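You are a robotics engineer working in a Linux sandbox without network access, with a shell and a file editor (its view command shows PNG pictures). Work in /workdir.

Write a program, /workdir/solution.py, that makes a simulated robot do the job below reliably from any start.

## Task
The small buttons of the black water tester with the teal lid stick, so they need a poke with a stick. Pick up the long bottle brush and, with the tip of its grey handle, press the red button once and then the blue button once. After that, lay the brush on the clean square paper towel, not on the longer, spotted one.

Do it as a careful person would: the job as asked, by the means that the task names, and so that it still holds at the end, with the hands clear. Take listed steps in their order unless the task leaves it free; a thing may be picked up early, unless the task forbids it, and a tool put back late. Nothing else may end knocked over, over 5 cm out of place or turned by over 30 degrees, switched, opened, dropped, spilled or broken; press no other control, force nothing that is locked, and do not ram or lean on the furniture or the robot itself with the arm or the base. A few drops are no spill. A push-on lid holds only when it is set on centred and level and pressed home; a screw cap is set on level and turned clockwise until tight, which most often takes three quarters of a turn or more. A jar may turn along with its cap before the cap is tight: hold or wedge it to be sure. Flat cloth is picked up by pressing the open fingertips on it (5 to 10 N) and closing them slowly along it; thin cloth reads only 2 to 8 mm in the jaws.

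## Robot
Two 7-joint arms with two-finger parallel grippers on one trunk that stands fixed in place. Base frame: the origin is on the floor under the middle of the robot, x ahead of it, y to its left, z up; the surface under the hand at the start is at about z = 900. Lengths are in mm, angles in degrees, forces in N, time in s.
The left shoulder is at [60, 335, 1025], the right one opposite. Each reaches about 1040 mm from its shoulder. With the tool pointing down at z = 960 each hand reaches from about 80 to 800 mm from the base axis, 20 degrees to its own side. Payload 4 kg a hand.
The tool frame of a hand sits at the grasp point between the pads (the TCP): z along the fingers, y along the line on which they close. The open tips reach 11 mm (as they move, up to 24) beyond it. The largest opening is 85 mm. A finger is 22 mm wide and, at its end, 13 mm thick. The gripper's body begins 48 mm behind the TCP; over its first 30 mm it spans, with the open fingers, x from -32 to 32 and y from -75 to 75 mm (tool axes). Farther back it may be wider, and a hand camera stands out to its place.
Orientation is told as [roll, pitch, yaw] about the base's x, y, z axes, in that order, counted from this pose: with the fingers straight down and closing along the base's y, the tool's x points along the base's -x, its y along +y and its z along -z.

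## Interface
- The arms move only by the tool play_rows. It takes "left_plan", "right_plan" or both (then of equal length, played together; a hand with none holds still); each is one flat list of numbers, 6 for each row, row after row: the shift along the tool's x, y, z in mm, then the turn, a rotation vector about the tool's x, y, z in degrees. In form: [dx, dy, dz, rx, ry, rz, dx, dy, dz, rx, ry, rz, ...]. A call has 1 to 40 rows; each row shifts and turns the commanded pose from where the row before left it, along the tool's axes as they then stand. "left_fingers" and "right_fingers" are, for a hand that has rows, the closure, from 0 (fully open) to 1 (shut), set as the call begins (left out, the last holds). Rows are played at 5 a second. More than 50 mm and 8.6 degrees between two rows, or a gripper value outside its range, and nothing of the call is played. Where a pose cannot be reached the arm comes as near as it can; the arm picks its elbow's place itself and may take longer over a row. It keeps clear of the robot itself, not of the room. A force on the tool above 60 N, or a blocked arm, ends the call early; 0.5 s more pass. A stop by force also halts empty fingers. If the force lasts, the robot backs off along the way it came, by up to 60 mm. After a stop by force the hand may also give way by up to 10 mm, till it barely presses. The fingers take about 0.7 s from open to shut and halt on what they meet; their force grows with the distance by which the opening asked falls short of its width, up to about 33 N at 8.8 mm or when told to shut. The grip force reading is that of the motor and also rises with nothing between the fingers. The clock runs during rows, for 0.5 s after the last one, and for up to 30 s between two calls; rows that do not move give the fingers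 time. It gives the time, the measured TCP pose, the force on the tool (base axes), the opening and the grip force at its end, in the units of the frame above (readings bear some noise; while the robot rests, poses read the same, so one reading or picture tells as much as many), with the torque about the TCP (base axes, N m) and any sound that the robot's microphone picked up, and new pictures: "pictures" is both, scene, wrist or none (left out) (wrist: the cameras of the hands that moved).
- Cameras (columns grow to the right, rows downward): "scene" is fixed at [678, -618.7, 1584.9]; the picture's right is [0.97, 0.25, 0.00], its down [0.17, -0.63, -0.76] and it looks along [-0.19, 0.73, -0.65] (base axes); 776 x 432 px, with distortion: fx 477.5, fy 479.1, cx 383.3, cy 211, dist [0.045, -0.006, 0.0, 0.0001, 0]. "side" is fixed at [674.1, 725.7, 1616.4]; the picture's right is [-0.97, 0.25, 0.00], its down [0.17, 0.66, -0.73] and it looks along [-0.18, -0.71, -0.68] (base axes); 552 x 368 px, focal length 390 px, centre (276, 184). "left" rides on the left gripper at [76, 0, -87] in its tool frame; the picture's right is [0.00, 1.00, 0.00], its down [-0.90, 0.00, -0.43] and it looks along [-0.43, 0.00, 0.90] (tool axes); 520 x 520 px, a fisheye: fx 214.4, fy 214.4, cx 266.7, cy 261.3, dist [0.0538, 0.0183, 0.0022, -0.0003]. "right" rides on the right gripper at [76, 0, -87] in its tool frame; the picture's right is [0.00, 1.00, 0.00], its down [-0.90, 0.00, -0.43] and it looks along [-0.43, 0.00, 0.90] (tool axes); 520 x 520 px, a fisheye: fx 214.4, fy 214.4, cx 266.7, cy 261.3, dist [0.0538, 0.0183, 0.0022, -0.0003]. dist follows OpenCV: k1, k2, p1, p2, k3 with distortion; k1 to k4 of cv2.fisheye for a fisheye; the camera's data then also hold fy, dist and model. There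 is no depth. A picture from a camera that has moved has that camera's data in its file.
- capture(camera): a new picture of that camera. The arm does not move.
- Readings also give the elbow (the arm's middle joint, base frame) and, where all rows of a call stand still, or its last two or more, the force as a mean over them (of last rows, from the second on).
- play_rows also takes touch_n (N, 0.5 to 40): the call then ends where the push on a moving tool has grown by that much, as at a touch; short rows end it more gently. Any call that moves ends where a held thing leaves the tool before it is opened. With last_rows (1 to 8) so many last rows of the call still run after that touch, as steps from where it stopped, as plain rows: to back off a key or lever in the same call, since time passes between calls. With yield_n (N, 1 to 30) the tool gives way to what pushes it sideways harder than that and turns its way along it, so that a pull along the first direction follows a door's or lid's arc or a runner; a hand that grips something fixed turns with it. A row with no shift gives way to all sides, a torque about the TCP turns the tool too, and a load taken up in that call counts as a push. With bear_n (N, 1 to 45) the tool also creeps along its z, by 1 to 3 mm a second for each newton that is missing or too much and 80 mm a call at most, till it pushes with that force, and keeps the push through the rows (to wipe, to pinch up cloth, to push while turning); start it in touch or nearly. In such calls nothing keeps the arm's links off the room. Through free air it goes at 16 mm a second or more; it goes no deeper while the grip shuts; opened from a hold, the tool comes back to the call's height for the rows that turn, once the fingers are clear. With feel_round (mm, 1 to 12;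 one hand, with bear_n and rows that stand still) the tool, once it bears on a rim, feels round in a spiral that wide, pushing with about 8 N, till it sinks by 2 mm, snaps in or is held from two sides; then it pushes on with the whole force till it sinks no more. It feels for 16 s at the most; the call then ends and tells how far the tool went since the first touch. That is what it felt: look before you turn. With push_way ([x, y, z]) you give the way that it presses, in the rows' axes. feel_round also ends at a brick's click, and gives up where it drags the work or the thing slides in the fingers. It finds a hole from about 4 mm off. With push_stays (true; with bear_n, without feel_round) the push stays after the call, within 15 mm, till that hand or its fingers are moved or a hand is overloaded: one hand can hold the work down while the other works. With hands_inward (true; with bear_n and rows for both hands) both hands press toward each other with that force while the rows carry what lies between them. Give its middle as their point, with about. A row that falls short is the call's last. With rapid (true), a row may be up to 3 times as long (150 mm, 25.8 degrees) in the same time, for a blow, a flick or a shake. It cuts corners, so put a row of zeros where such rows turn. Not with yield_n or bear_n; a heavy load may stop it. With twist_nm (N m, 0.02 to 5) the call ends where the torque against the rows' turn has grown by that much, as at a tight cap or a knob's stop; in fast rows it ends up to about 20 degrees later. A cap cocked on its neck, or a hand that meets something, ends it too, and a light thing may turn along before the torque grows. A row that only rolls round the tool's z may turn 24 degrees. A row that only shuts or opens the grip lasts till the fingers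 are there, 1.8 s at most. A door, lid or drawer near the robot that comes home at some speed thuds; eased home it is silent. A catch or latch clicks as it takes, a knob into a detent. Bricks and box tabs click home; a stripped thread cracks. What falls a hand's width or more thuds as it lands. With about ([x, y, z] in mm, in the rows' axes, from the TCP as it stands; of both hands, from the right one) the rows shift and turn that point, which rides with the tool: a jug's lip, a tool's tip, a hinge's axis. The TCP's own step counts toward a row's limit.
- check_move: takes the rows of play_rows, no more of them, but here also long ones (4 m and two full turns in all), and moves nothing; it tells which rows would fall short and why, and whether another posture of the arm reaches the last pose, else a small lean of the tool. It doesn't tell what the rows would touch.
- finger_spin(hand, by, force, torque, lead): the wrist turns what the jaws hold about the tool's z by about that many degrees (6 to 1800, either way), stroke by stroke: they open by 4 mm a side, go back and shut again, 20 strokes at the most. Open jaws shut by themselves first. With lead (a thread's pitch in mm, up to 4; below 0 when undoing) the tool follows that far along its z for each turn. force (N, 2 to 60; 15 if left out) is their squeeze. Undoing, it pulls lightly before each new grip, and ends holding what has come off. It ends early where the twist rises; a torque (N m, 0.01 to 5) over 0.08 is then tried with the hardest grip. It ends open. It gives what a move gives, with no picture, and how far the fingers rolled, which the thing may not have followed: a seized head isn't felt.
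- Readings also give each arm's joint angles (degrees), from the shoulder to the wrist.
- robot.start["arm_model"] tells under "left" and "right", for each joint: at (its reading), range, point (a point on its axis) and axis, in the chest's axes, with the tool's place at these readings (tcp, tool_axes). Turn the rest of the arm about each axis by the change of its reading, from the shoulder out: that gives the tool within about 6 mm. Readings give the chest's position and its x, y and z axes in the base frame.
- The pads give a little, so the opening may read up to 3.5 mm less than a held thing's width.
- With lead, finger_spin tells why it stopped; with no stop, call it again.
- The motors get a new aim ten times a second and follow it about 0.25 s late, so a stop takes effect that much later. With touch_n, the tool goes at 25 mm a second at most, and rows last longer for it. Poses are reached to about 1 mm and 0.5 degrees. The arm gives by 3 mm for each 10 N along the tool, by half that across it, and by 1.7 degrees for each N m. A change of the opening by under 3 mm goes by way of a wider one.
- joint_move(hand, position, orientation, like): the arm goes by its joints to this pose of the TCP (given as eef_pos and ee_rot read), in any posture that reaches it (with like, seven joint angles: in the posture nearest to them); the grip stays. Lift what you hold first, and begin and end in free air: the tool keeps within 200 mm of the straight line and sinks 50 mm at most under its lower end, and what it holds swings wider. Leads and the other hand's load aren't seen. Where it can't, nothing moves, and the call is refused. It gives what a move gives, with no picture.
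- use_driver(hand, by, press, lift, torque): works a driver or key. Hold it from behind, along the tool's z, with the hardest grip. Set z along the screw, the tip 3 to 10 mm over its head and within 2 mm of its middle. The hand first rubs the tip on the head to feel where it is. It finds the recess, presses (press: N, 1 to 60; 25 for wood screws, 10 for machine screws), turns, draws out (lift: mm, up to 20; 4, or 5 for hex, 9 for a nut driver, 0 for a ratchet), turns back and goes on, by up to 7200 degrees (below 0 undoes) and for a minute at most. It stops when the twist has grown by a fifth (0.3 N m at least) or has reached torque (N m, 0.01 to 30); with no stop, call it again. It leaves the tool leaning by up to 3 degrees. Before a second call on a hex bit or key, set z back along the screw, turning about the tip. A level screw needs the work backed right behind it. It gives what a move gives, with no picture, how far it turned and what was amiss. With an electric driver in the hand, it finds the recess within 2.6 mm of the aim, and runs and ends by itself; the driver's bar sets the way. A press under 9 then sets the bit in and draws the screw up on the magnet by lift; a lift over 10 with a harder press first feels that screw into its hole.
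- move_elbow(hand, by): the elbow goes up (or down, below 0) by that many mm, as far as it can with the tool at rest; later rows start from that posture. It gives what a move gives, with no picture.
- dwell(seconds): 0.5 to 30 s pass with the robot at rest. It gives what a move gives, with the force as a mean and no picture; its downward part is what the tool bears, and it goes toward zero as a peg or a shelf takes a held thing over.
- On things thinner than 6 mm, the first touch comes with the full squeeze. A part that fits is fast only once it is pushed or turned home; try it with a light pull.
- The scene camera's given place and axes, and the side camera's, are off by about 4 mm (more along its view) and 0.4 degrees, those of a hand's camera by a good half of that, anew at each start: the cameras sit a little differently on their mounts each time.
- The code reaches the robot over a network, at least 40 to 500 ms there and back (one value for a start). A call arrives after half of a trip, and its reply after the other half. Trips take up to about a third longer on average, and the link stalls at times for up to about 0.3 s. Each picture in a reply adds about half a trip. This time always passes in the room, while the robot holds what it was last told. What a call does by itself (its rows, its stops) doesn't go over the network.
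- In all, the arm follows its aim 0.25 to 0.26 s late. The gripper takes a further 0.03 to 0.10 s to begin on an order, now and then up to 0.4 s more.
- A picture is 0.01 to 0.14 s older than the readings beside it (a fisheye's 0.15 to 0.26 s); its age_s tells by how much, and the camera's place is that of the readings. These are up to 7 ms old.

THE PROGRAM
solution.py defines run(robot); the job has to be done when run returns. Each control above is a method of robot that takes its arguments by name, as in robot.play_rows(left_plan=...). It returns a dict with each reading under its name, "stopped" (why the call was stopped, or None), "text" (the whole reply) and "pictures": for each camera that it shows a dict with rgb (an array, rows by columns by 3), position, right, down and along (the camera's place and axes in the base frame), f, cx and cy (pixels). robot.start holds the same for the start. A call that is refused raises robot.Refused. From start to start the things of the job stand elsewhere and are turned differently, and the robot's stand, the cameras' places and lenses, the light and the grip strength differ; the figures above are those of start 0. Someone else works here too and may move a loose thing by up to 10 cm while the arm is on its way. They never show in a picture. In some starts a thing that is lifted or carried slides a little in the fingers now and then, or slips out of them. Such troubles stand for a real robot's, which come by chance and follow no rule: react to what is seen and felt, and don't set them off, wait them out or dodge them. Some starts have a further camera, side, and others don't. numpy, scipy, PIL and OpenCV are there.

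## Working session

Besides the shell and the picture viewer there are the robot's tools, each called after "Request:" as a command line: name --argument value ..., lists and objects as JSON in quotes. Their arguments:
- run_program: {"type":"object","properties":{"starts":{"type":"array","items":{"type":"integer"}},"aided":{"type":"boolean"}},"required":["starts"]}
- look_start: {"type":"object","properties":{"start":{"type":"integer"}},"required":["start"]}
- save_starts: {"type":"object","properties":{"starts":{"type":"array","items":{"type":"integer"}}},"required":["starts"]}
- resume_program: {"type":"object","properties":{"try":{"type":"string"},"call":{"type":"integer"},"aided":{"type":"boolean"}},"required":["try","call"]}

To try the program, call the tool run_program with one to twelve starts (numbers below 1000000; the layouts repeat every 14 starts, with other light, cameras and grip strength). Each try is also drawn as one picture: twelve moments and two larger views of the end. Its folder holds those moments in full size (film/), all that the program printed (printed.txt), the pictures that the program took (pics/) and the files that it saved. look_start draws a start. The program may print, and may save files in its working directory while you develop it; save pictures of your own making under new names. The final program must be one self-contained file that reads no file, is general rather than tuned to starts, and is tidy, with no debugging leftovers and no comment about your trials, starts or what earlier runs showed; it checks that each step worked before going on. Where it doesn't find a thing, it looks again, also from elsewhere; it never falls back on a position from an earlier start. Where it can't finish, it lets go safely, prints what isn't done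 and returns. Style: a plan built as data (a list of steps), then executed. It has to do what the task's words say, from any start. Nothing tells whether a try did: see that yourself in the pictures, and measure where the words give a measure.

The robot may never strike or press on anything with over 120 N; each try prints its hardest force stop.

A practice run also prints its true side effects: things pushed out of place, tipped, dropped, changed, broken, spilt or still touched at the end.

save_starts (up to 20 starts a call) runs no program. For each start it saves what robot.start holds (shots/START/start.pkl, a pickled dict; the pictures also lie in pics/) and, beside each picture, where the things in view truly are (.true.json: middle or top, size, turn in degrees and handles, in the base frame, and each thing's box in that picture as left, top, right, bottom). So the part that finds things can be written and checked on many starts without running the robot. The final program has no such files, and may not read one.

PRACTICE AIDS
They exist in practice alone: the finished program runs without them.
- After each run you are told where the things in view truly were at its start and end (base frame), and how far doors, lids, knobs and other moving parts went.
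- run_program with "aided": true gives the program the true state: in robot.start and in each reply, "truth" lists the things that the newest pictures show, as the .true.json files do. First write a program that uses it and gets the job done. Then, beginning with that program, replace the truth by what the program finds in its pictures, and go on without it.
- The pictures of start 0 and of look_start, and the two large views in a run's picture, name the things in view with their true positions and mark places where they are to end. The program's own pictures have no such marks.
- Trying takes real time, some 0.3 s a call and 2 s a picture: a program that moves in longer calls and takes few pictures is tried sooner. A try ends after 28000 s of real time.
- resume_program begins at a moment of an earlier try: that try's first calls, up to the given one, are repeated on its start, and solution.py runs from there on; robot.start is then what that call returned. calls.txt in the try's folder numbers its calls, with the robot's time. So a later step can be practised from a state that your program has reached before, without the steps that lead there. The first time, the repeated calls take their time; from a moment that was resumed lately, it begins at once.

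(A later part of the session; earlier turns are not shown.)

Request:
run_program --starts '[20,21,22,23,24,25,26,27,28,29,30,31]' --aided true

```text
start 20: the program ran to its end; ended at 97 s after 51 calls; force stops 0; side effects: none; picture: runs/026_start20/film.png
truly, at the start (base frame, mm): bottle brush middle [519.0, 183.0, 932.0], turned -21.0 degrees; power button middle [830.0, 105.0, 966.0], slid to -0.0 (shut 0.0, open 3.0); zero button middle [830.0, 148.0, 966.0], slid to -0.0 (shut 0.0, open 3.0); spare paper towel middle [500.0, 400.0, 900.0]; chlorine comparator middle [678.0, 504.0, 947.0], turned -96.0 degrees
truly, at the end (base frame, mm): bottle brush middle [502.0, 401.0, 933.0], turned -47.0 degrees; power button middle [830.0, 105.0, 966.0], slid to -0.0 (shut 0.0, open 3.0); zero button middle [830.0, 148.0, 966.0], slid to -0.0 (shut 0.0, open 3.0); spare paper towel middle [501.0, 399.0, 900.0]; chlorine tablet middle [656.0, -230.0, 911.0], turned -90.0 degrees; tablet tub middle [684.0, -230.0, 930.0], turned -90.0 degrees; chlorine tablet middle [684.0, -202.0, 911.0], turned -90.0 degrees; chlorine tablet middle [684.0, -258.0, 911.0], turned -90.0 degrees; chlorine tablet middle [712.0, -230.0, 911.0], turned -90.0 degrees; pool thermometer middle [704.0, -100.0, 907.0], turned -70.0 degrees
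truly, parts that move: power button slides from 0 (shut) to 3 (open) mm: -0 at the start, -0 to 3 on the way, -0 at the end; zero button slides from 0 (shut) to 3 (open) mm: -0 at the start, -0 to 3 on the way, -0 at the end; read button slides from 0 (shut) to 3 (open) mm: -0 at the start, -0 to -0 on the way, -0 at the end; photometer lid turns from 0 (shut) to 88 (open) degrees: -0 at the start, -0 to -0 on the way, -0 at the end; left test bench cupboard door turns from 0 (shut) to 94 (open) degrees: 0 at the start, 0 to 0 on the way, 0 at the end
Done: both buttons are pressed and the brush lies on the clean towel.

start 21: the program ran to its end; ended at 151 s after 78 calls; force stops 0; side effects: none; picture: runs/026_start21/film.png
truly, at the start (base frame, mm): bottle brush middle [543.0, 133.0, 932.0], turned 173.0 degrees; power button middle [830.0, 55.0, 966.0], slid to -0.0 (shut 0.0, open 3.0); zero button middle [830.0, 98.0, 966.0], slid to -0.0 (shut 0.0, open 3.0); spare paper towel middle [500.0, 350.0, 900.0]; chlorine comparator middle [678.0, 454.0, 947.0], turned -96.0 degrees; pool thermometer middle [730.0, -178.0, 907.0], turned -70.0 degrees
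truly, at the end (base frame, mm): bottle brush middle [506.0, 349.0, 932.0], turned -51.0 degrees; power button middle [830.0, 55.0, 966.0], slid to -0.0 (shut 0.0, open 3.0); zero button middle [830.0, 98.0, 966.0], slid to -0.0 (shut 0.0, open 3.0); spare paper towel middle [500.0, 350.0, 900.0]; chlorine tablet middle [682.0, -308.0, 911.0], turned -90.0 degrees; chlorine tablet middle [710.0, -280.0, 911.0], turned -90.0 degrees; tablet tub middle [710.0, -308.0, 930.0], turned -90.0 degrees; pool thermometer middle [730.0, -178.0, 907.0], turned -70.0 degrees; chlorine tablet middle [710.0, -336.0, 911.0], turned -90.0 degrees
truly, parts that move: power button slides from 0 (shut) to 3 (open) mm: -0 at the start, -0 to 3 on the way, -0 at the end; zero button slides from 0 (shut) to 3 (open) mm: -0 at the start, -0 to 3 on the way, -0 at the end; read button slides from 0 (shut) to 3 (open) mm: -0 at the start, -0 to -0 on the way, -0 at the end; photometer lid turns from 0 (shut) to 88 (open) degrees: -0 at the start, -0 to -0 on the way, -0 at the end; left test bench cupboard door turns from 0 (shut) to 94 (open) degrees: 0 at the start, 0 to 0 on the way, 0 at the end
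Setback: the brush slipped out of the fingers.
The red button clicked, but the display did not change.
The blue button clicked, but the display did not change.
Done: both buttons are pressed and the brush lies on the clean towel.

start 22: the program ran to its end; ended at 101 s after 53 calls; force stops 0; side effects: none; picture: runs/026_start22/film.png
truly, at the start (base frame, mm): bottle brush middle [570.0, 185.0, 932.0], turned 11.0 degrees; power button middle [880.0, 105.0, 966.0], slid to -0.0 (shut 0.0, open 3.0); zero button middle [880.0, 148.0, 966.0], slid to -0.0 (shut 0.0, open 3.0); spare paper towel middle [550.0, 400.0, 900.0]
truly, at the end (base frame, mm): bottle brush middle [552.0, 401.0, 933.0], turned -47.0 degrees; power button middle [880.0, 105.0, 966.0], slid to -0.0 (shut 0.0, open 3.0); zero button middle [880.0, 148.0, 966.0], slid to -0.0 (shut 0.0, open 3.0); spare paper towel middle [550.0, 400.0, 900.0]; chlorine tablet middle [732.0, -188.0, 911.0], turned -90.0 degrees
truly, parts that move: power button slides from 0 (shut) to 3 (open) mm: -0 at the start, -0 to 3 on the way, -0 at the end; zero button slides from 0 (shut) to 3 (open) mm: -0 at the start, -0 to 3 on the way, -0 at the end; read button slides from 0 (shut) to 3 (open) mm: -0 at the start, -0 to -0 on the way, -0 at the end; photometer lid turns from 0 (shut) to 88 (open) degrees: -0 at the start, -0 to -0 on the way, -0 at the end; top right test bench drawer slides from 0 (shut) to 655 (open) mm: 0 at the start, 0 to 0 on the way, 0 at the end; right test bench cupboard door turns from 0 (shut) to 94 (open) degrees: 0 at the start, 0 to 0 on the way, 0 at the end; left test bench cupboard door turns from 0 (shut) to 94 (open) degrees: 0 at the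 start, 0 to 0 on the way, 0 at the end
Done: both buttons are pressed and the brush lies on the clean towel.

start 23: the program ran to its end; ended at 121 s after 54 calls; force stops 0; side effects: none; picture: runs/026_start23/film.png
truly, at the start (base frame, mm): bottle brush middle [469.0, -58.0, 932.0], turned 102.0 degrees; power button middle [780.0, 105.0, 966.0], slid to -0.0 (shut 0.0, open 3.0); zero button middle [780.0, 148.0, 966.0], slid to -0.0 (shut 0.0, open 3.0); spare paper towel middle [450.0, 400.0, 900.0]; pool thermometer middle [637.0, -100.0, 907.0], turned -70.0 degrees; chlorine tablet middle [617.0, -202.0, 911.0], turned -90.0 degrees; chlorine tablet middle [589.0, -230.0, 911.0], turned -90.0 degrees; tablet tub middle [617.0, -230.0, 930.0], turned -90.0 degrees; chlorine tablet middle [617.0, -258.0, 911.0], turned -90.0 degrees; spare sample bottle cap middle [757.0, -220.0, 1023.0], turned -84.0 degrees; read button middle [780.0, 55.0, 966.0], slid to -0.0 (shut 0.0, open 3.0); spare sample bottle middle [757.0, -220.0, 964.0], turned -84.0 degrees; top right test bench drawer middle [651.0, -113.0, 769.0], slid to 0.0 (shut 0.0, open 655.0); chlorine comparator middle [628.0, 504.0, 947.0], turned -96.0 degrees; yellow dropper cap middle [740.0, 390.0, 971.0], turned -85.0 degrees
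truly, at the end (base frame, mm): bottle brush middle [449.0, 403.0, 933.0], turned -47.0 degrees; power button middle [780.0, 105.0, 966.0], slid to -0.0 (shut 0.0, open 3.0); zero button middle [780.0, 148.0, 966.0], slid to -0.0 (shut 0.0, open 3.0); spare paper towel middle [450.0, 399.0, 900.0]; chlorine tablet middle [589.0, -230.0, 911.0], turned -90.0 degrees; tablet tub middle [617.0, -230.0, 930.0], turned -90.0 degrees; chlorine tablet middle [617.0, -202.0, 911.0], turned -90.0 degrees; chlorine tablet middle [617.0, -258.0, 911.0], turned -90.0 degrees; chlorine tablet middle [645.0, -230.0, 911.0], turned -90.0 degrees; pool thermometer middle [637.0, -100.0, 907.0], turned -70.0 degrees; spare sample bottle cap middle [757.0, -220.0, 1023.0], turned -84.0 degrees; spare sample bottle middle [757.0, -220.0, 964.0], turned -84.0 degrees
truly, parts that move: power button slides from 0 (shut) to 3 (open) mm: -0 at the start, -0 to 3 on the way, -0 at the end; zero button slides from 0 (shut) to 3 (open) mm: -0 at the start, -0 to 3 on the way, -0 at the end; read button slides from 0 (shut) to 3 (open) mm: -0 at the start, -0 to -0 on the way, -0 at the end; top right test bench drawer slides from 0 (shut) to 655 (open) mm: 0 at the start, 0 to 0 on the way, 0 at the end; photometer lid turns from 0 (shut) to 88 (open) degrees: -0 at the start, -0 to -0 on the way, -0 at the end; left test bench cupboard door turns from 0 (shut) to 94 (open) degrees: 0 at the start, 0 to 0 on the way, 0 at the end
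Done: both buttons are pressed and the brush lies on the clean towel.

start 24: the program ran to its end; ended at 131 s after 67 calls; force stops 0; side effects: none; picture: runs/026_start24/film.png
truly, at the start (base frame, mm): bottle brush middle [410.0, 12.0, 932.0], turned -84.0 degrees; power button middle [780.0, 55.0, 966.0], slid to -0.0 (shut 0.0, open 3.0); zero button middle [780.0, 98.0, 966.0], slid to -0.0 (shut 0.0, open 3.0); spare paper towel middle [450.0, 350.0, 900.0]; chlorine comparator middle [628.0, 454.0, 947.0], turned -96.0 degrees; yellow dropper cap middle [740.0, 340.0, 971.0], turned -85.0 degrees; yellow dropper cap middle [740.0, 410.0, 971.0], turned -82.0 degrees; red dropper cap middle [740.0, 480.0, 971.0], turned -79.0 degrees; dpd dye dropper middle [740.0, 340.0, 940.0], turned -85.0 degrees; dpd buffer dropper middle [740.0, 410.0, 940.0], turned -82.0 degrees; phenol red dropper middle [740.0, 480.0, 940.0], turned -79.0 degrees
truly, at the end (base frame, mm): bottle brush middle [452.0, 353.0, 933.0], turned -47.0 degrees; power button middle [780.0, 55.0, 966.0], slid to -0.0 (shut 0.0, open 3.0); zero button middle [780.0, 98.0, 966.0], slid to -0.0 (shut 0.0, open 3.0); spare paper towel middle [450.0, 350.0, 900.0]; chlorine comparator middle [628.0, 454.0, 947.0], turned -96.0 degrees; tablet tub middle [723.0, -280.0, 930.0], turned -90.0 degrees; chlorine tablet middle [723.0, -252.0, 911.0], turned -90.0 degrees; yellow dropper cap middle [740.0, 340.0, 971.0], turned -85.0 degrees
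truly, parts that move: power button slides from 0 (shut) to 3 (open) mm: -0 at the start, -0 to 3 on the way, -0 at the end; zero button slides from 0 (shut) to 3 (open) mm: -0 at the start, -0 to 3 on the way, -0 at the end; read button slides from 0 (shut) to 3 (open) mm: -0 at the start, -0 to -0 on the way, -0 at the end; photometer lid turns from 0 (shut) to 88 (open) degrees: -0 at the start, -0 to -0 on the way, -0 at the end; left test bench cupboard door turns from 0 (shut) to 94 (open) degrees: 0 at the start, 0 to 0 on the way, 0 at the end
Setback: the brush is not where it was seen.
Done: both buttons are pressed and the brush lies on the clean towel.

start 25: the program ran to its end; ended at 103 s after 53 calls; force stops 0; side effects: none; picture: runs/026_start25/film.png
truly, at the start (base frame, mm): bottle brush middle [518.0, -93.0, 932.0], turned -162.0 degrees; power button middle [830.0, 55.0, 966.0], slid to -0.0 (shut 0.0, open 3.0); zero button middle [830.0, 98.0, 966.0], slid to -0.0 (shut 0.0, open 3.0); spare paper towel middle [500.0, 350.0, 900.0]; chlorine comparator middle [678.0, 454.0, 947.0], turned -96.0 degrees
truly, at the end (base frame, mm): bottle brush middle [499.0, 355.0, 933.0], turned -47.0 degrees; power button middle [830.0, 55.0, 966.0], slid to -0.0 (shut 0.0, open 3.0); zero button middle [830.0, 98.0, 966.0], slid to -0.0 (shut 0.0, open 3.0); spare paper towel middle [500.0, 350.0, 900.0]
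truly, parts that move: power button slides from 0 (shut) to 3 (open) mm: -0 at the start, -0 to 3 on the way, -0 at the end; zero button slides from 0 (shut) to 3 (open) mm: -0 at the start, -0 to 3 on the way, -0 at the end; read button slides from 0 (shut) to 3 (open) mm: -0 at the start, -0 to -0 on the way, -0 at the end; photometer lid turns from 0 (shut) to 88 (open) degrees: -0 at the start, -0 to -0 on the way, -0 at the end; left test bench cupboard door turns from 0 (shut) to 94 (open) degrees: 0 at the start, 0 to 0 on the way, 0 at the end
Done: both buttons are pressed and the brush lies on the clean towel.

start 26: the program ran to its end; ended at 130 s after 67 calls; force stops 0; side effects: none; picture: runs/026_start26/film.png
truly, at the start (base frame, mm): bottle brush middle [652.0, 56.0, 932.0], turned -7.0 degrees; power button middle [880.0, 55.0, 966.0], slid to -0.0 (shut 0.0, open 3.0); zero button middle [880.0, 98.0, 966.0], slid to -0.0 (shut 0.0, open 3.0); spare paper towel middle [550.0, 350.0, 900.0]; pool thermometer middle [713.0, -150.0, 907.0], turned -70.0 degrees; chlorine tablet middle [665.0, -280.0, 911.0], turned -90.0 degrees; tablet tub middle [693.0, -280.0, 930.0], turned -90.0 degrees
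truly, at the end (base frame, mm): bottle brush middle [552.0, 347.0, 933.0], turned -47.0 degrees; power button middle [880.0, 55.0, 966.0], slid to -0.0 (shut 0.0, open 3.0); zero button middle [880.0, 98.0, 966.0], slid to -0.0 (shut 0.0, open 3.0); spare paper towel middle [550.0, 350.0, 900.0]; chlorine tablet middle [665.0, -280.0, 911.0], turned -90.0 degrees; tablet tub middle [693.0, -280.0, 930.0], turned -90.0 degrees; chlorine tablet middle [693.0, -252.0, 911.0], turned -90.0 degrees; chlorine tablet middle [693.0, -308.0, 911.0], turned -90.0 degrees; pool thermometer middle [713.0, -150.0, 907.0], turned -70.0 degrees; chlorine tablet middle [721.0, -280.0, 911.0], turned -90.0 degrees
truly, parts that move: power button slides from 0 (shut) to 3 (open) mm: -0 at the start, -0 to 3 on the way, -0 at the end; zero button slides from 0 (shut) to 3 (open) mm: -0 at the start, -0 to 3 on the way, -0 at the end; read button slides from 0 (shut) to 3 (open) mm: -0 at the start, -0 to -0 on the way, -0 at the end; photometer lid turns from 0 (shut) to 88 (open) degrees: -0 at the start, -0 to -0 on the way, 0 at the end; top right test bench drawer slides from 0 (shut) to 655 (open) mm: 0 at the start, 0 to 0 on the way, 0 at the end; left test bench cupboard door turns from 0 (shut) to 94 (open) degrees: 0 at the start, 0 to 0 on the way, 0 at the end
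Done: both buttons are pressed and the brush lies on the clean towel.

start 27: the program ran to its end; ended at 166 s after 72 calls; force stops 0; side effects: none; picture: runs/026_start27/film.png
truly, at the start (base frame, mm): bottle brush middle [583.0, -4.0, 932.0], turned -168.0 degrees; power button middle [830.0, 105.0, 966.0], slid to -0.0 (shut 0.0, open 3.0); zero button middle [830.0, 148.0, 966.0], slid to -0.0 (shut 0.0, open 3.0); spare paper towel middle [500.0, 400.0, 900.0]; chlorine comparator middle [678.0, 504.0, 947.0], turned -96.0 degrees; yellow dropper cap middle [790.0, 390.0, 971.0], turned -85.0 degrees; chlorine tablet middle [710.0, -296.0, 911.0], turned -90.0 degrees; yellow dropper cap middle [790.0, 460.0, 971.0], turned -82.0 degrees; chlorine tablet middle [682.0, -268.0, 911.0], turned -90.0 degrees; dpd dye dropper middle [790.0, 390.0, 940.0], turned -85.0 degrees; tablet tub middle [710.0, -268.0, 930.0], turned -90.0 degrees; dpd buffer dropper middle [790.0, 460.0, 940.0], turned -82.0 degrees; red dropper cap middle [790.0, 530.0, 971.0], turned -79.0 degrees
truly, at the end (base frame, mm): bottle brush middle [497.0, 402.0, 933.0], turned -48.0 degrees; power button middle [830.0, 105.0, 966.0], slid to -0.0 (shut 0.0, open 3.0); zero button middle [830.0, 148.0, 966.0], slid to -0.0 (shut 0.0, open 3.0); spare paper towel middle [500.0, 400.0, 900.0]; chlorine tablet middle [682.0, -268.0, 911.0], turned -90.0 degrees; tablet tub middle [710.0, -268.0, 930.0], turned -90.0 degrees; chlorine tablet middle [710.0, -240.0, 911.0], turned -90.0 degrees; chlorine tablet middle [710.0, -296.0, 911.0], turned -90.0 degrees; pool thermometer middle [730.0, -138.0, 907.0], turned -70.0 degrees
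truly, parts that move: power button slides from 0 (shut) to 3 (open) mm: -0 at the start, -0 to 3 on the way, -0 at the end; zero button slides from 0 (shut) to 3 (open) mm: -0 at the start, -0 to 3 on the way, -0 at the end; read button slides from 0 (shut) to 3 (open) mm: -0 at the start, -0 to -0 on the way, -0 at the end; photometer lid turns from 0 (shut) to 88 (open) degrees: -0 at the start, -0 to -0 on the way, -0 at the end; left test bench cupboard door turns from 0 (shut) to 94 (open) degrees: 0 at the start, 0 to 0 on the way, 0 at the end
Setback: the brush is not where it was seen.
Done: both buttons are pressed and the brush lies on the clean towel.

start 28: the program ran to its end; ended at 122 s after 56 calls; force stops 0; side effects: none; picture: runs/026_start28/film.png
truly, at the start (base frame, mm): bottle brush middle [493.0, -115.0, 932.0], turned 119.0 degrees; power button middle [830.0, 105.0, 966.0], slid to -0.0 (shut 0.0, open 3.0); zero button middle [830.0, 148.0, 966.0], slid to -0.0 (shut 0.0, open 3.0); spare paper towel middle [500.0, 400.0, 900.0]
truly, at the end (base frame, mm): bottle brush middle [501.0, 402.0, 933.0], turned -47.0 degrees; power button middle [830.0, 105.0, 966.0], slid to -0.0 (shut 0.0, open 3.0); zero button middle [830.0, 148.0, 966.0], slid to -0.0 (shut 0.0, open 3.0); spare paper towel middle [501.0, 399.0, 900.0]; chlorine tablet middle [682.0, -286.0, 911.0], turned -90.0 degrees; tablet tub middle [710.0, -286.0, 930.0], turned -90.0 degrees; chlorine tablet middle [710.0, -258.0, 911.0], turned -90.0 degrees; chlorine tablet middle [710.0, -314.0, 911.0], turned -90.0 degrees; pool thermometer middle [730.0, -156.0, 907.0], turned -70.0 degrees
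truly, parts that move: power button slides from 0 (shut) to 3 (open) mm: -0 at the start, -0 to 3 on the way, -0 at the end; zero button slides from 0 (shut) to 3 (open) mm: -0 at the start, -0 to 3 on the way, -0 at the end; read button slides from 0 (shut) to 3 (open) mm: -0 at the start, -0 to -0 on the way, -0 at the end; photometer lid turns from 0 (shut) to 88 (open) degrees: -0 at the start, -0 to -0 on the way, -0 at the end; left test bench cupboard door turns from 0 (shut) to 94 (open) degrees: 0 at the start, 0 to 0 on the way, 0 at the end
Done: both buttons are pressed and the brush lies on the clean towel.

start 29: the program ran to its end; ended at 112 s after 57 calls; force stops 0; side effects: none; picture: runs/026_start29/film.png
truly, at the start (base frame, mm): bottle brush middle [490.0, 163.0, 932.0], turned 175.0 degrees; power button middle [830.0, 105.0, 966.0], slid to -0.0 (shut 0.0, open 3.0); zero button middle [830.0, 148.0, 966.0], slid to -0.0 (shut 0.0, open 3.0); spare paper towel middle [500.0, 400.0, 900.0]; chlorine comparator middle [678.0, 504.0, 947.0], turned -96.0 degrees
truly, at the end (base frame, mm): bottle brush middle [500.0, 402.0, 933.0], turned -47.0 degrees; power button middle [830.0, 105.0, 966.0], slid to -0.0 (shut 0.0, open 3.0); zero button middle [830.0, 148.0, 966.0], slid to -0.0 (shut 0.0, open 3.0); spare paper towel middle [501.0, 399.0, 900.0]
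truly, parts that move: power button slides from 0 (shut) to 3 (open) mm: -0 at the start, -0 to 3 on the way, -0 at the end; zero button slides from 0 (shut) to 3 (open) mm: -0 at the start, -0 to 3 on the way, -0 at the end; read button slides from 0 (shut) to 3 (open) mm: -0 at the start, -0 to -0 on the way, -0 at the end; photometer lid turns from 0 (shut) to 88 (open) degrees: -0 at the start, -0 to -0 on the way, -0 at the end; left test bench cupboard door turns from 0 (shut) to 94 (open) degrees: 0 at the start, 0 to 0 on the way, 0 at the end
Done: both buttons are pressed and the brush lies on the clean towel.

start 30: the program ran to its end; ended at 112 s after 54 calls; force stops 0; side effects: none; picture: runs/026_start30/film.png
truly, at the start (base frame, mm): bottle brush middle [568.0, -117.0, 932.0], turned 83.0 degrees; power button middle [880.0, 55.0, 966.0], slid to -0.0 (shut 0.0, open 3.0); zero button middle [880.0, 98.0, 966.0], slid to -0.0 (shut 0.0, open 3.0); spare paper towel middle [550.0, 350.0, 900.0]; pool thermometer middle [780.0, -203.0, 907.0], turned -70.0 degrees; chlorine tablet middle [732.0, -333.0, 911.0], turned -90.0 degrees; chlorine tablet middle [760.0, -305.0, 911.0], turned -90.0 degrees; tablet tub middle [760.0, -333.0, 930.0], turned -90.0 degrees
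truly, at the end (base frame, mm): bottle brush middle [550.0, 356.0, 933.0], turned -47.0 degrees; power button middle [880.0, 55.0, 966.0], slid to -0.0 (shut 0.0, open 3.0); zero button middle [880.0, 98.0, 966.0], slid to -0.0 (shut 0.0, open 3.0); spare paper towel middle [550.0, 349.0, 900.0]
truly, parts that move: power button slides from 0 (shut) to 3 (open) mm: -0 at the start, -0 to 3 on the way, -0 at the end; zero button slides from 0 (shut) to 3 (open) mm: -0 at the start, -0 to 3 on the way, -0 at the end; top right test bench drawer slides from 0 (shut) to 655 (open) mm: 0 at the start, 0 to 0 on the way, 0 at the end; read button slides from 0 (shut) to 3 (open) mm: -0 at the start, -0 to -0 on the way, -0 at the end; second right test bench drawer slides from 0 (shut) to 655 (open) mm: 0 at the start, 0 to 0 on the way, 0 at the end; photometer lid turns from 0 (shut) to 88 (open) degrees: -0 at the start, -0 to -0 on the way, -0 at the end; left test bench cupboard door turns from 0 (shut) to 94 (open) degrees: 0 at the start, 0 to 0 on the way, 0 at the end
Done: both buttons are pressed and the brush lies on the clean towel.

start 31: the program ran to its end; ended at 125 s after 53 calls; force stops 0; side effects: none; picture: runs/026_start31/film.png
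truly, at the start (base frame, mm): bottle brush middle [589.0, 140.0, 932.0], turned -159.0 degrees; power button middle [830.0, 55.0, 966.0], slid to -0.0 (shut 0.0, open 3.0); zero button middle [830.0, 98.0, 966.0], slid to -0.0 (shut 0.0, open 3.0); spare paper towel middle [500.0, 350.0, 900.0]; chlorine comparator middle [678.0, 454.0, 947.0], turned -96.0 degrees; yellow dropper cap middle [790.0, 340.0, 971.0], turned -85.0 degrees
truly, at the end (base frame, mm): bottle brush middle [501.0, 349.0, 933.0], turned -48.0 degrees; power button middle [830.0, 55.0, 966.0], slid to -0.0 (shut 0.0, open 3.0); zero button middle [830.0, 98.0, 966.0], slid to -0.0 (shut 0.0, open 3.0); spare paper towel middle [500.0, 350.0, 900.0]; chlorine tablet middle [682.0, -341.0, 911.0], turned -90.0 degrees; chlorine tablet middle [710.0, -313.0, 911.0], turned -90.0 degrees; tablet tub middle [710.0, -341.0, 930.0], turned -90.0 degrees; pool thermometer middle [730.0, -211.0, 907.0], turned -70.0 degrees
truly, parts that move: power button slides from 0 (shut) to 3 (open) mm: -0 at the start, -0 to 3 on the way, -0 at the end; zero button slides from 0 (shut) to 3 (open) mm: -0 at the start, -0 to 3 on the way, -0 at the end; read button slides from 0 (shut) to 3 (open) mm: -0 at the start, -0 to -0 on the way, -0 at the end; photometer lid turns from 0 (shut) to 88 (open) degrees: -0 at the start, -0 to -0 on the way, -0 at the end; left test bench cupboard door turns from 0 (shut) to 94 (open) degrees: 0 at the start, 0 to 0 on the way, 0 at the end
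Done: both buttons are pressed and the brush lies on the clean towel.
```

```bash
cd /workdir && grep -h "press\b.*play_" runs/026_*/dev.txt | grep -v aim | cut -c1-175 | awk '{print}' | sed 's/q=\[[^]]*\]//; s/e=\[[^]]*\]//' ; echo; cut -c1-200 runs/026_start21/dev.txt | sed -n '8,100p' | sed 's/q=\[[^]]*\]//; s/e=\[[^]]*\]//'
```

```text
[57.5] press play_ l n=3 p=[ 817  108 1034] F=[-0.9, 0.7, 16.3] w=24.2   click 
[58.6] press play_ l n=3 p=[ 817  109 1059] F=[-0.1, 0.2, -0.4] w=24.2    
[64.2] press play_ l n=3 p=[ 818  151 1033] F=[-1.8, 0.9, 15.8] w=24.2   click 
[65.3] press play_ l n=3 p=[ 818  149 1059] F=[0.7, -0.4, -0.5] w=24.2    
[112.6] press play_ l n=3 p=[ 818   56 1038] F=[-0.4, 0.0, 15.5] w=24.2   click, click 
[113.8] press play_ l n=3 p=[ 817   56 1064] F=[-0.2, 0.2, -0.9] w=24.2    
[119.1] press play_ l n=3 p=[ 819   99 1038] F=[-2.1, 0.0, 15.3] w=24.2   click 
[120.3] press play_ l n=3 p=[ 818  100 1065] F=[-0.2, -0.2, -0.9] w=24.2    
[60.9] press play_ l n=3 p=[ 865  107 1035] F=[1.4, 0.4, 12.9] w=24.5   click 
[62.1] press play_ l n=3 p=[ 865  107 1063] F=[-1.0, 0.4, -2.0] w=24.5    
[67.5] press play_ l n=3 p=[ 866  151 1034] F=[-2.1, 0.1, 12.5] w=24.5   click 
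[68.7] press play_ l n=3 p=[ 867  151 1062] F=[-0.7, 1.1, -0.1] w=24.5    
[69.2] press play_ l n=3 p=[ 768  107 1030] F=[-3.1, 0.2, 16.7] w=24.4   click 
[70.5] press play_ l n=3 p=[ 768  109 1059] F=[0.9, 1.0, -0.2] w=24.4    
[76.4] press play_ l n=3 p=[ 768  151 1030] F=[-1.2, 0.6, 14.6] w=24.4   click 
[77.7] press play_ l n=3 p=[ 769  152 1059] F=[0.1, 0.4, -1.3] w=24.4    
[87.1] press play_ l n=3 p=[ 767   57 1032] F=[-1.6, 0.0, 12.2] w=24.0   click 
[88.3] press play_ l n=3 p=[ 765   58 1062] F=[0.0, 0.0, -1.4] w=24.0    
[93.5] press play_ l n=3 p=[ 766  100 1032] F=[-2.4, -0.6, 13.7] w=24.0   click 
[94.7] press play_ l n=3 p=[ 765  101 1057] F=[1.0, -0.2, -1.2] w=24.0    
[65.6] press play_ l n=3 p=[ 817   56 1037] F=[-0.7, 0.9, 15.5] w=24.0   click 
[66.8] press play_ l n=3 p=[ 818   54 1062] F=[0.1, 0.5, -0.9] w=24.0    
[72.0] press play_ l n=3 p=[ 819  101 1036] F=[-2.0, 0.8, 15.1] w=24.0   click 
[73.1] press play_ l n=3 p=[ 818  100 1062] F=[-0.2, -0.2, -0.5] w=24.0    
[85.0] press play_ l n=3 p=[ 865   58 1034] F=[0.5, -0.2, 12.7] w=24.2   click 
[86.2] press play_ l n=3 p=[ 867   59 1061] F=[0.3, -0.3, -0.8] w=24.2    
[91.7] press play_ l n=3 p=[ 866  101 1034] F=[-1.7, 0.5, 14.7] w=24.2   click 
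[93.0] press play_ l n=3 p=[ 866   99 1060] F=[-0.3, -0.1, -0.5] w=24.2    
[118.7] press play_ l n=3 p=[ 821  107 1042] F=[-1.9, 0.6, 13.8] w=23.9   click 
[120.3] press play_ l n=3 p=[ 820  106 1067] F=[-0.2, 0.2, -0.6] w=23.9    
[127.7] press play_ l n=3 p=[ 821  150 1042] F=[-1.8, 1.1, 12.2] w=23.9   click 
[129.2] press play_ l n=3 p=[ 819  150 1068] F=[0.7, 0.7, -0.9] w=23.9    
[71.8] press play_ l n=3 p=[ 816  108 1034] F=[-2.9, 0.6, 14.6] w=24.2   click 
[73.1] press play_ l n=3 p=[ 816  108 1059] F=[-0.1, -0.6, -1.2] w=24.2    
[81.9] press play_ l n=3 p=[ 816  152 1033] F=[-1.0, 0.2, 13.9] w=24.2   click 
[83.3] press play_ l n=3 p=[ 816  152 1059] F=[-0.4, -0.2, -1.0] w=24.2    
[70.5] press play_ l n=3 p=[ 818  108 1039] F=[-0.2, 0.9, 13.4] w=24.1   click 
[71.7] press play_ l n=3 p=[ 817  109 1065] F=[-0.4, 0.9, -0.5] w=24.1    
[79.3] press play_ l n=3 p=[ 817  151 1039] F=[-2.3, 0.6, 16.8] w=24.1   click 
[80.5] press play_ l n=3 p=[ 816  150 1062] F=[-0.1, 0.4, 0.4] w=24.1    
[69.3] press play_ l n=3 p=[ 867   59 1037] F=[0.0, -0.4, 11.1] w=24.6   click 
[70.8] press play_ l n=3 p=[ 867   59 1062] F=[-1.2, 1.0, -1.5] w=24.6    
[77.8] press play_ l n=3 p=[ 869  100 1036] F=[-1.7, 1.3, 13.1] w=24.6   click 
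[79.5] press play_ l n=3 p=[ 868  100 1061] F=[0.1, 0.6, -1.1] w=24.6    
[77.2] press play_ l n=3 p=[ 817   57 1039] F=[-2.0, 2.3, 13.3] w=24.0   click 
[78.7] press play_ l n=3 p=[ 817   56 1067] F=[0.0, -0.1, -0.9] w=24.0    
[86.7] press play_ l n=3 p=[ 818  100 1038] F=[-0.9, 0.3, 17.5] w=24.0   click, click 
[88.2] press play_ l n=3 p=[ 817   98 1063] F=[-0.1, 0.3, -0.3] w=24.0    

    #7 find_towel score 0.91 at [497.6 348.5 900. ] hd -3.0 ERR [-2.4 -1.5  0. ] (0.4s)
    #7 spot_brush score 2.61 tip [701.7 111.1 908.7] hd 175 ERR [-6.7  1.7  0.3] 2.0 (1.7s)
[29.5] take_brush play_ r n=9 p=[ 330 -480 1199] F=[0.1, -0.6, 0.4] w=85.3    
    check every row is in reach
[34.2] take_brush.pick_up play_ l n=20 p=[ 544  139 1079] F=[0.3, 0.7, -0.5] w=85.1    
[36.5] take_brush.pick_up play_ l n=7 p=[ 595  120 1052] F=[-0.1, -0.8, 0.4] w=85.1    
    #8 fit_lying score 0.76 tip [706.2 106.4 908.7] hd 172 shift [ 4.5 -4.6  0. ] 3.5 ERR [-2.2 -2.9  0.3] 1.5 (0.3s)
[38.5] take_brush.pick_up play_ l n=5 p=[621 119 981] F=[0.3, -0.1, 0.3] w=63.1    
    #9 fit_lying score 0.82 tip [709.4 107.6 908.7] hd 172 shift [3.2 1.1 0. ] 0.5 ERR [ 1.  -1.8  0.3] 1.0 (0.3s)
[41.7] take_brush.pick_up play_ l n=4 p=[638 117 928] F=[-0.9, 0.2, 0.3] w=63.1    
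    #10 fit_lying score 0.70 tip [704.6 108.7 908.7] hd 172 shift [-4.9  1.1  0. ] 0.5 ERR [-3.8 -0.6  0.3] 1.5 (0.2s)
[44.1] take_brush.pick_up play_ l n=5 p=[638 118 928] F=[-0.3, -0.3, 0.3] w=24.6    
[45.5] take_brush.pick_up play_ l n=4 p=[639 118 959] F=[0.6, 0.0, -0.9] w=22.7    
[46.6] take_brush play_ l n=20 p=[644  96 987] F=[-0.5, -1.7, 1.2] w=0.1    stopped in row 3 (left hand): the held thing left the tool; the commanded p
>>> Setback: the brush slipped out of the fingers.
[48.7] let_go play_ l n=5 p=[645  98 986] F=[-0.6, -0.6, 0.1] w=46.7    
[50.5] let_go play_ l n=6 p=[ 587  120 1109] F=[0.7, -0.4, -0.3] w=46.7    
[51.5] let_go play_ r n=2 p=[ 330 -480 1199] F=[0.1, -0.1, -0.1] w=85.3    
[61.6] survey joint l n=0 p=[ 370  200 1170] F=[0.0, -0.1, -0.1] w=46.7    
[62.6] survey play_ l n=2 p=[ 370  200 1170] F=[0.5, 0.4, -0.2] w=85.6    
[66.5] survey joint r n=0 p=[ 370 -200 1170] F=[-0.5, 0.1, 0.7] w=85.3    
[67.5] survey play_ r n=2 p=[ 370 -200 1170] F=[0.0, -0.3, -0.3] w=85.3    
    #14 find_tester score 0.00 at [826.   53.7 969. ] hd 0.3 ERR [-4.  -1.3 -0. ] (1.9s)
    #14 find_towel score 0.91 at [497.6 348.5 900. ] hd -3.0 ERR [-2.4 -1.5  0. ] (0.3s)
    #14 spot_brush score 2.65 tip [704.7  98.7 908.7] hd 175 ERR [-6.5 -4.3  4.4] 4.7 (1.6s)
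[74.3] take_brush play_ r n=9 p=[ 330 -482 1200] F=[-0.3, -0.6, -0.1] w=85.3    
    check every row is in reach
[79.0] take_brush.pick_up play_ l n=20 p=[ 545  129 1080] F=[-0.2, 0.9, 0.1] w=85.6    
[80.9] take_brush.pick_up play_ l n=7 p=[ 598  108 1054] F=[-0.9, 0.4, -0.3] w=85.6    
    #15 fit_lying score 0.78 tip [709.8 100.3 908.7] hd 175 shift [5.2 1.6 0. ] 0.0 ERR [-1.4 -2.8  4.4] 4.7 (0.3s)
[83.0] take_brush.pick_up play_ l n=5 p=[623 108 980] F=[0.0, -0.7, 0.4] w=63.2    
    #16 fit_lying score 0.78 tip [707.9 101.5 908.7] hd 175 shift [-1.9  1.2  0. ] 0.0 ERR [-3.3 -1.6  4.4] 4.7 (0.3s)
[86.2] take_brush.pick_up play_ l n=4 p=[636 108 928] F=[-0.6, 0.4, 0.2] w=63.2    
    #17 fit_lying score 0.71 tip [706.9 101.  908.7] hd 174 shift [-1.1 -0.5  0. ] 0.5 ERR [-4.3 -2.1  4.4] 4.9 (0.2s)
[88.5] take_brush.pick_up play_ l n=5 p=[636 108 928] F=[-0.4, 1.2, -0.1] w=24.2    
[89.9] take_brush.pick_up play_ l n=4 p=[637 108 958] F=[0.7, -0.2, 0.0] w=24.2    
[94.6] take_brush play_ l n=20 p=[ 530   75 1041] F=[0.2, 0.0, -1.9] w=24.2    
[97.0] take_brush play_ l n=9 p=[ 466   84 1041] F=[-0.6, -0.1, 0.1] w=24.2    
[99.9] face_tester play_ l n=11 p=[ 672  125 1092] F=[-0.2, -0.5, -0.3] w=24.2    
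[104.5] face_tester play_ r n=16 p=[ 751 -106 1052] F=[0.9, -0.7, 0.6] w=85.3    
    #18 find_tester score 0.00 at [830.   54.4 969. ] hd 0.0 ERR [ 0.  -0.6  0. ] (0.1s)
[106.9] press.aim play_ l n=8 p=[ 818   57 1070] F=[0.3, -0.6, 0.1] w=24.2    
    #19 fit_held score 0.89 tip [830.3  54.5 993.1] hd -13 shift [-0.8  0.1 -5.2] 0.7 ERR [ 0.6  3.2 -0.9] 3.0 (0.9s)
[108.9] press.aim play_ l n=2 p=[ 817   57 1077] F=[-0.2, 0.3, -0.6] w=24.2    
    #20 fit_held score 0.85 tip [829.6  54.4 999.4] hd 28 shift [-0.1  0.  -0.1] 0.0 ERR [ 0.9  3.1 -0.7] 2.8 (0.6s)
    #20 display_text lit 0 (0.0s)
[110.8] press.aim play_ l n=3 p=[ 816   56 1050] F=[0.1, -0.3, -1.4] w=24.2    
    #21 fit_held score 0.86 tip [828.8  54.4 973.2] hd -87 shift [-0.9  0.1 -0.1] 0.2 ERR [-0.8  2.6 -0.9] 2.5 (0.5s)
[112.6] press play_ l n=3 p=[ 818   56 1038] F=[-0.4, 0.0, 15.5] w=24.2   click, click 
[113.8] press play_ l n=3 p=[ 817   56 1064] F=[-0.2, 0.2, -0.9] w=24.2    
    #22 display_text lit 0 (0.1s)
>>> The red button clicked, but the display did not change.
[115.3] press.aim play_ l n=3 p=[ 818   99 1076] F=[1.2, -0.8, -0.6] w=24.2    
    #23 fit_held score 0.85 tip [829.3  96.6 999.9] hd 6 shift [-0.9  0.2  0.9] 0.5 ERR [-0.4  1.3 -0.1] 1.9 (0.5s)
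    #23 display_text lit 0 (0.0s)
[117.1] press.aim play_ l n=3 p=[ 817  100 1050] F=[-0.8, -0.1, -0.3] w=24.2    
    #24 fit_held score 0.83 tip [830.1  97.6 972.2] hd -78 shift [ 0.3 -0.  -1.7] 0.0 ERR [ 0.   2.2 -1.8] 2.1 (0.7s)
[119.1] press play_ l n=3 p=[ 819   99 1038] F=[-2.1, 0.0, 15.3] w=24.2   click 
[120.3] press play_ l n=3 p=[ 818  100 1065] F=[-0.2, -0.2, -0.9] w=24.2    
    #25 display_text lit 0 (0.1s)
>>> The blue button clicked, but the display did not change.
[125.6] lay_on_towel play_ l n=14 p=[ 434  422 1038] F=[-0.2, -0.8, -0.1] w=24.2    
[128.8] lay_on_towel play_ r n=12 p=[ 358   60 1100] F=[0.2, -0.4, 0.8] w=85.3    
    #26 find_towel score 0.91 at [501.2 351.8 900. ] hd -3.0 ERR [1.2 1.8 0. ] (0.2s)
[130.7] lay_on_towel.set_down play_ l n=5 p=[444 417 963] F=[-0.3, 0.7, -1.3] w=24.2    
[134.6] lay_on_towel.set_down play_ l n=16 p=[444 417 928] F=[-0.8, -0.1, 1.1] w=24.2    stopped in row 16 (left hand): the force on the tool changed b
[136.4] lay_on_towel.set_down play_ l n=5 p=[444 417 928] F=[-0.1, 0.3, 0.7] w=47.3    
[138.6] lay_on_towel.set_down play_ l n=8 p=[ 355  398 1109] F=[0.1, -0.2, 0.0] w=47.3    
[144.1] check_towel joint r n=0 p=[ 370 -200 1170] F=[-0.7, -0.8, 0.2] w=85.3    
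[145.1] check_towel play_ r n=2 p=[ 371 -200 1169] F=[0.0, -0.6, -0.3] w=85.3    
[149.0] check_towel joint l n=0 p=[ 370  200 1170] F=[0.4, 0.2, -0.6] w=47.5    
[150.0] check_towel play_ l n=2 p=[ 369  201 1169] F=[-0.2, 0.1, 0.5] w=85.1    
    #30 spot_brush score 1.13 tip [387.7 464.9 908.7] hd -45 ERR [-4.2 -5.6  4.9] 5.1 (1.0s)
>>> Done: both buttons are pressed and the brush lies on the clean towel.
```

```bash
cd /workdir && ls -lt e*.py x*.py | head -30; for f in e9h.py e10.py e11.py e12.py e13.py e14.py x1.py; do echo "=== $f"; cat $f | cut -c1-260; done
```

```text
-rw-r--r-- 1 agent agent 1330 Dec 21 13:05 x2.py
-rw-r--r-- 1 agent agent 1085 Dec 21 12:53 x1.py
-rw-r--r-- 1 agent agent  631 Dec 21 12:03 e14.py
-rw-r--r-- 1 agent agent  462 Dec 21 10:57 e13.py
-rw-r--r-- 1 agent agent 2652 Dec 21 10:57 e9h.py
-rw-r--r-- 1 agent agent  718 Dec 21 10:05 e12.py
-rw-r--r-- 1 agent agent  278 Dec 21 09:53 e11.py
-rw-r--r-- 1 agent agent  458 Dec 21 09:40 e10.py
-rw-r--r-- 1 agent agent  471 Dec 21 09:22 e9.py
-rw-r--r-- 1 agent agent 1689 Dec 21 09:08 e8.py
-rw-r--r-- 1 agent agent  982 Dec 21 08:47 e7.py
-rw-r--r-- 1 agent agent 1037 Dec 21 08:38 e6.py
-rw-r--r-- 1 agent agent  984 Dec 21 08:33 e5.py
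-rw-r--r-- 1 agent agent  946 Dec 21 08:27 e4.py
-rw-r--r-- 1 agent agent 5917 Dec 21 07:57 e3.py
-rw-r--r-- 1 agent agent 5075 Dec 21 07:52 e2.py
-rw-r--r-- 1 agent agent 2584 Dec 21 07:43 e1.py
=== e9h.py
def project(p,P):
    d=np.asarray(P,float)-p['position']; x,y,z=d@np.asarray(p['right']),d@np.asarray(p['down']),d@np.asarray(p['along']); k=p['dist']
    r=np.hypot(x,y)+1e-9; t=np.arctan2(r,z); t2=t*t; s=t*(1+t2*(k[0]+t2*(k[1]+t2*(k[2]+t2*k[3]))))/r
    return np.stack([p['cx']+p['f']*x*s,p['cy']+p.get('fy',p['f'])*y*s],-1).astype(np.float32)
class X:
    def __init__(s,robot,H):
        s.r=robot; b=s.b=Bot(robot); b.rep=lambda *a:None; b.last=robot.dwell(seconds=.5); b.head={'left':-40,'right':50}
        s.T=things(robot.capture(camera='right')); s.B=np.array(s.T['power button']['handles'][0]); s.H=H
        b.go('left',b.pose('left')[0]+[0,0,30]); b.go('right',s.B+[-70,-160,70],58,75); s.lit(); s.to(40); s.lit(); s.to(30); s.s=s.lit(); print(b.last['left_joint angles'])
    def lit(s):
        r=s.r.capture(camera='right'); p=r['pictures']['right']; s.T=things(r)
        Y,Z=np.meshgrid(np.arange(10,-60,-1.),np.arange(5,27,1.)); uv=project(p,s.B+np.stack([Y*0+78,Y,Z],-1))
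        t=s.T['bottle brush']; h=np.array(t['handles'][0]); u=np.array(t['centre'])-h; u/=np.linalg.norm(u); q,R=s.b.pose('left'); s.tip=R.T@(h-52*u-q); s.ax=R.T@u
        return int((cv2.remap(p['rgb'],uv[...,0],uv[...,1],1)[...,1]>130).sum()>60)
    def to(s,h):
        pit=90+np.degrees(np.arctan2(s.ax[2],s.ax[0])); s.R=frame(s.H,pit)
        s.play([float(v) for v in np.ravel(s.b.rows('left',s.B+[0,0,h]-s.R@s.tip,s.H,pit,25,6))]+[0.]*12)
    def rows(s,v,n): return [float(x) for x in list(s.R.T@np.array(v,float)/n)+[0,0,0]]*n
    def play(s,r,**kw): s.b.last=s.r.play_rows(left_plan=r,**kw)
    def n(s): return (s.b.last.get('heard') or '').count('click')
    def cycle(s,h,mode):
        s.to(h); c0=s.n(); down,kw=mode()
        s.play(down,**kw); c1=s.n(); F=s.b.last['left_force'][2]
        s.play(s.rows([0,0,20],2)); c2=s.n(); v=s.lit(); ok=v!=s.s; s.s=v
        return (('.' if ok else 'D') if (c0,c1,c2)==(0,1,0) else f"[{c0}{c1}{c2}{'t' if ok else 'n'}]"),F
    def scan(s,modes,n):
        res={k:[] for k in modes}
        try:
            for i in range(n):
                for k,(h,mode) in modes.items(): res[k].append(s.cycle(h,mode))
        finally:
            for k,r in res.items(): print(k,''.join(a for a,_ in r),np.percentile([f for _,f in r],[0,50,100]))
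            print(s.b.last['left_joint angles'],s.b.hp('left'))
    def swing(s,d,n,radius=None):
        p,R=s.b.pose('left'); tip=p+R@s.tip; v=tip-[60,335,1025]; v[2]=0; L=np.linalg.norm(v); ax=np.cross([0,0,1],v)/L
        w=ax*d/n/(radius or L); shift=np.array([0,0,-d/n])+np.cross(w,p-tip)
        return [float(x) for x in np.r_[R.T@shift,np.degrees(R.T@w)]]*n
=== e10.py
def run(robot):
    x=X(robot)
    x.play(x.rows(x.red()+[0,0,1]-x.tip(),3)+[0.]*12)
    for k in range(44):
        x.play(x.rows([0,0,-.3 if k%22<12 else .36],1)+[0.]*6); h=x.b.last.get('heard'); v=[];z=[]
        for j in range(6):
            r=robot.dwell(seconds=.5); v.append(things(r)['power button']['now']); z.append(r['left_eef_pos'][2]); h=h or r.get('heard')
        a=x.lit(); robot.dwell(seconds=1); print(k,v,min(z),max(z),a,x.lit(),h or '')
=== e11.py
def run(robot):
    x=X(robot); res={}
    for k in range(26):
        for h,d in ((1,8),(3,8),(6,10),(14,10),(30,10)):
            st=x.rows([0,0,-h-d],1)+[0.]*12+x.rows([0,0,d+8],1)+[0.]*6
            res[h]=res.get(h,'')+x.trial(st,(0,0,h))
    for h in res: print(h,res[h])
=== e12.py
def run(robot):
    x=X(robot); res={};F={};tl=[]
    for k in range(20):
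        for h,d in ((14,5),(14,7),(14,9),(14,11)):
            x.play(x.rows(x.red()+[0,0,h]-x.tip(),1)+[0.]*12+x.rows([0,0,-h-d],1)+[0.]*12); c=(x.b.last.get('heard') or '').count('click'); F.setdefault(d,[]).append(x.b.last['left_force'][2])
            x.play(x.rows([0,0,d+h],1)); c+=(x.b.last.get('heard') or '').count('click'); s=x.lit()
            res[d]=res.get(d,'')+(('.' if s!=x.s else 'D') if c==1 else str(c)); x.s=s
        t=x.T['bottle brush']; u=np.array(t['centre'])-t['handles'][0]; tl.append(int(np.degrees(np.arctan2(np.hypot(*u[:2]),u[2]))))
    for d in res: print(d,res[d],np.percentile(F[d],[0,50,100]))
    print(tl)
=== e13.py
def run(robot):
    x=X(robot,-40)
    for f in (lambda:x.rows([0,0,-20],4),lambda:x.swing(20,4),lambda:x.swing(20,4,550)):
        x.to(30); q=np.array(x.b.last['left_joint angles']); x.play(f()+[0.]*12); print((np.array(x.b.last['left_joint angles'])-q).round(1))
    x.scan({'slow':(4,lambda:(x.rows([0,0,-11],5)+[0.]*6,{})),
            'slow-rot':(4,lambda:(x.swing(11,5)+[0.]*6,{})),
            'slow-rot550':(4,lambda:(x.swing(11,5,550)+[0.]*6,{}))},36)
=== e14.py
def run(robot):
    x=X(robot,-40); res={}
    ups={'up3':lambda:x.rows([0,0,15],5),'up10':lambda:x.rows([0,0,20],2),'up45':lambda:x.rows([0,0,45],1)}
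    try:
        for i in range(40):
            for k,up in ups.items():
                x.to(5); x.play(x.rows([0,0,-14],1 if i%2 else 5)+[0.]*12); c1=x.n(); a=x.lit(); tip=x.tip,x.ax
                x.play(up()); c2=x.n(); b=x.lit()
                res[k]=res.get(k,'')+('.' if a!=x.s else 'P')+('' if b==a else 'R')+('' if (c1,c2)==(1,0) else f'[{c1}{c2}]'); x.s=b
    finally:
        for k in res: print(k,res[k])
        print(x.b.last['left_joint angles'],x.b.hp('left'))
=== x1.py
MODES={'d12/1':(12,1,42),'d17/2':(17,2,42),'d17/1':(17,1,42),'d23/2':(23,2,42)}
def run(robot):
    job=Job(robot); res={k:'' for k in MODES}; F={k:[] for k in MODES}
    for _ in range(4):
        try: job.survey(); job.take_brush(); job.face_tester(); job.aim('red',30.); break
        except Setback as e: job.let_go()
    L=job.left; lit=lambda v:int(display_text(v,job.tester).sum()>60)
    try:
        s=lit(job.aim('red',5.))
        for i in range(10):
            for k,(d,n,up) in MODES.items():
                u=np.r_[L.axes[2],0,0,0]; st=L.brush.tip[2]-job.tester.origin[2]+d; c0=L.clicks
                L.play([-st/n*u]*n+[STILL]*2); c1=L.clicks; a=lit(job.right.look()); F[k].append(robot.dwell(seconds=.5)['left_force'][2] if i==0 else np.nan)
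                L.play([up*u]); b=lit(job.aim('red',5.)); c2=L.clicks
                res[k]+=('.' if a!=s else 'P')+('' if b==a else 'R')+('' if (c1-c0,c2-c1)==(1,0) else f'[{c1-c0}{c2-c1}]'); s=b
    except Setback as e: print(e)
    print(' '.join(f'{k} {res[k]} F{np.nanmax(F[k]+[0]):.0f}' for k in res),'w',L.opening)
```

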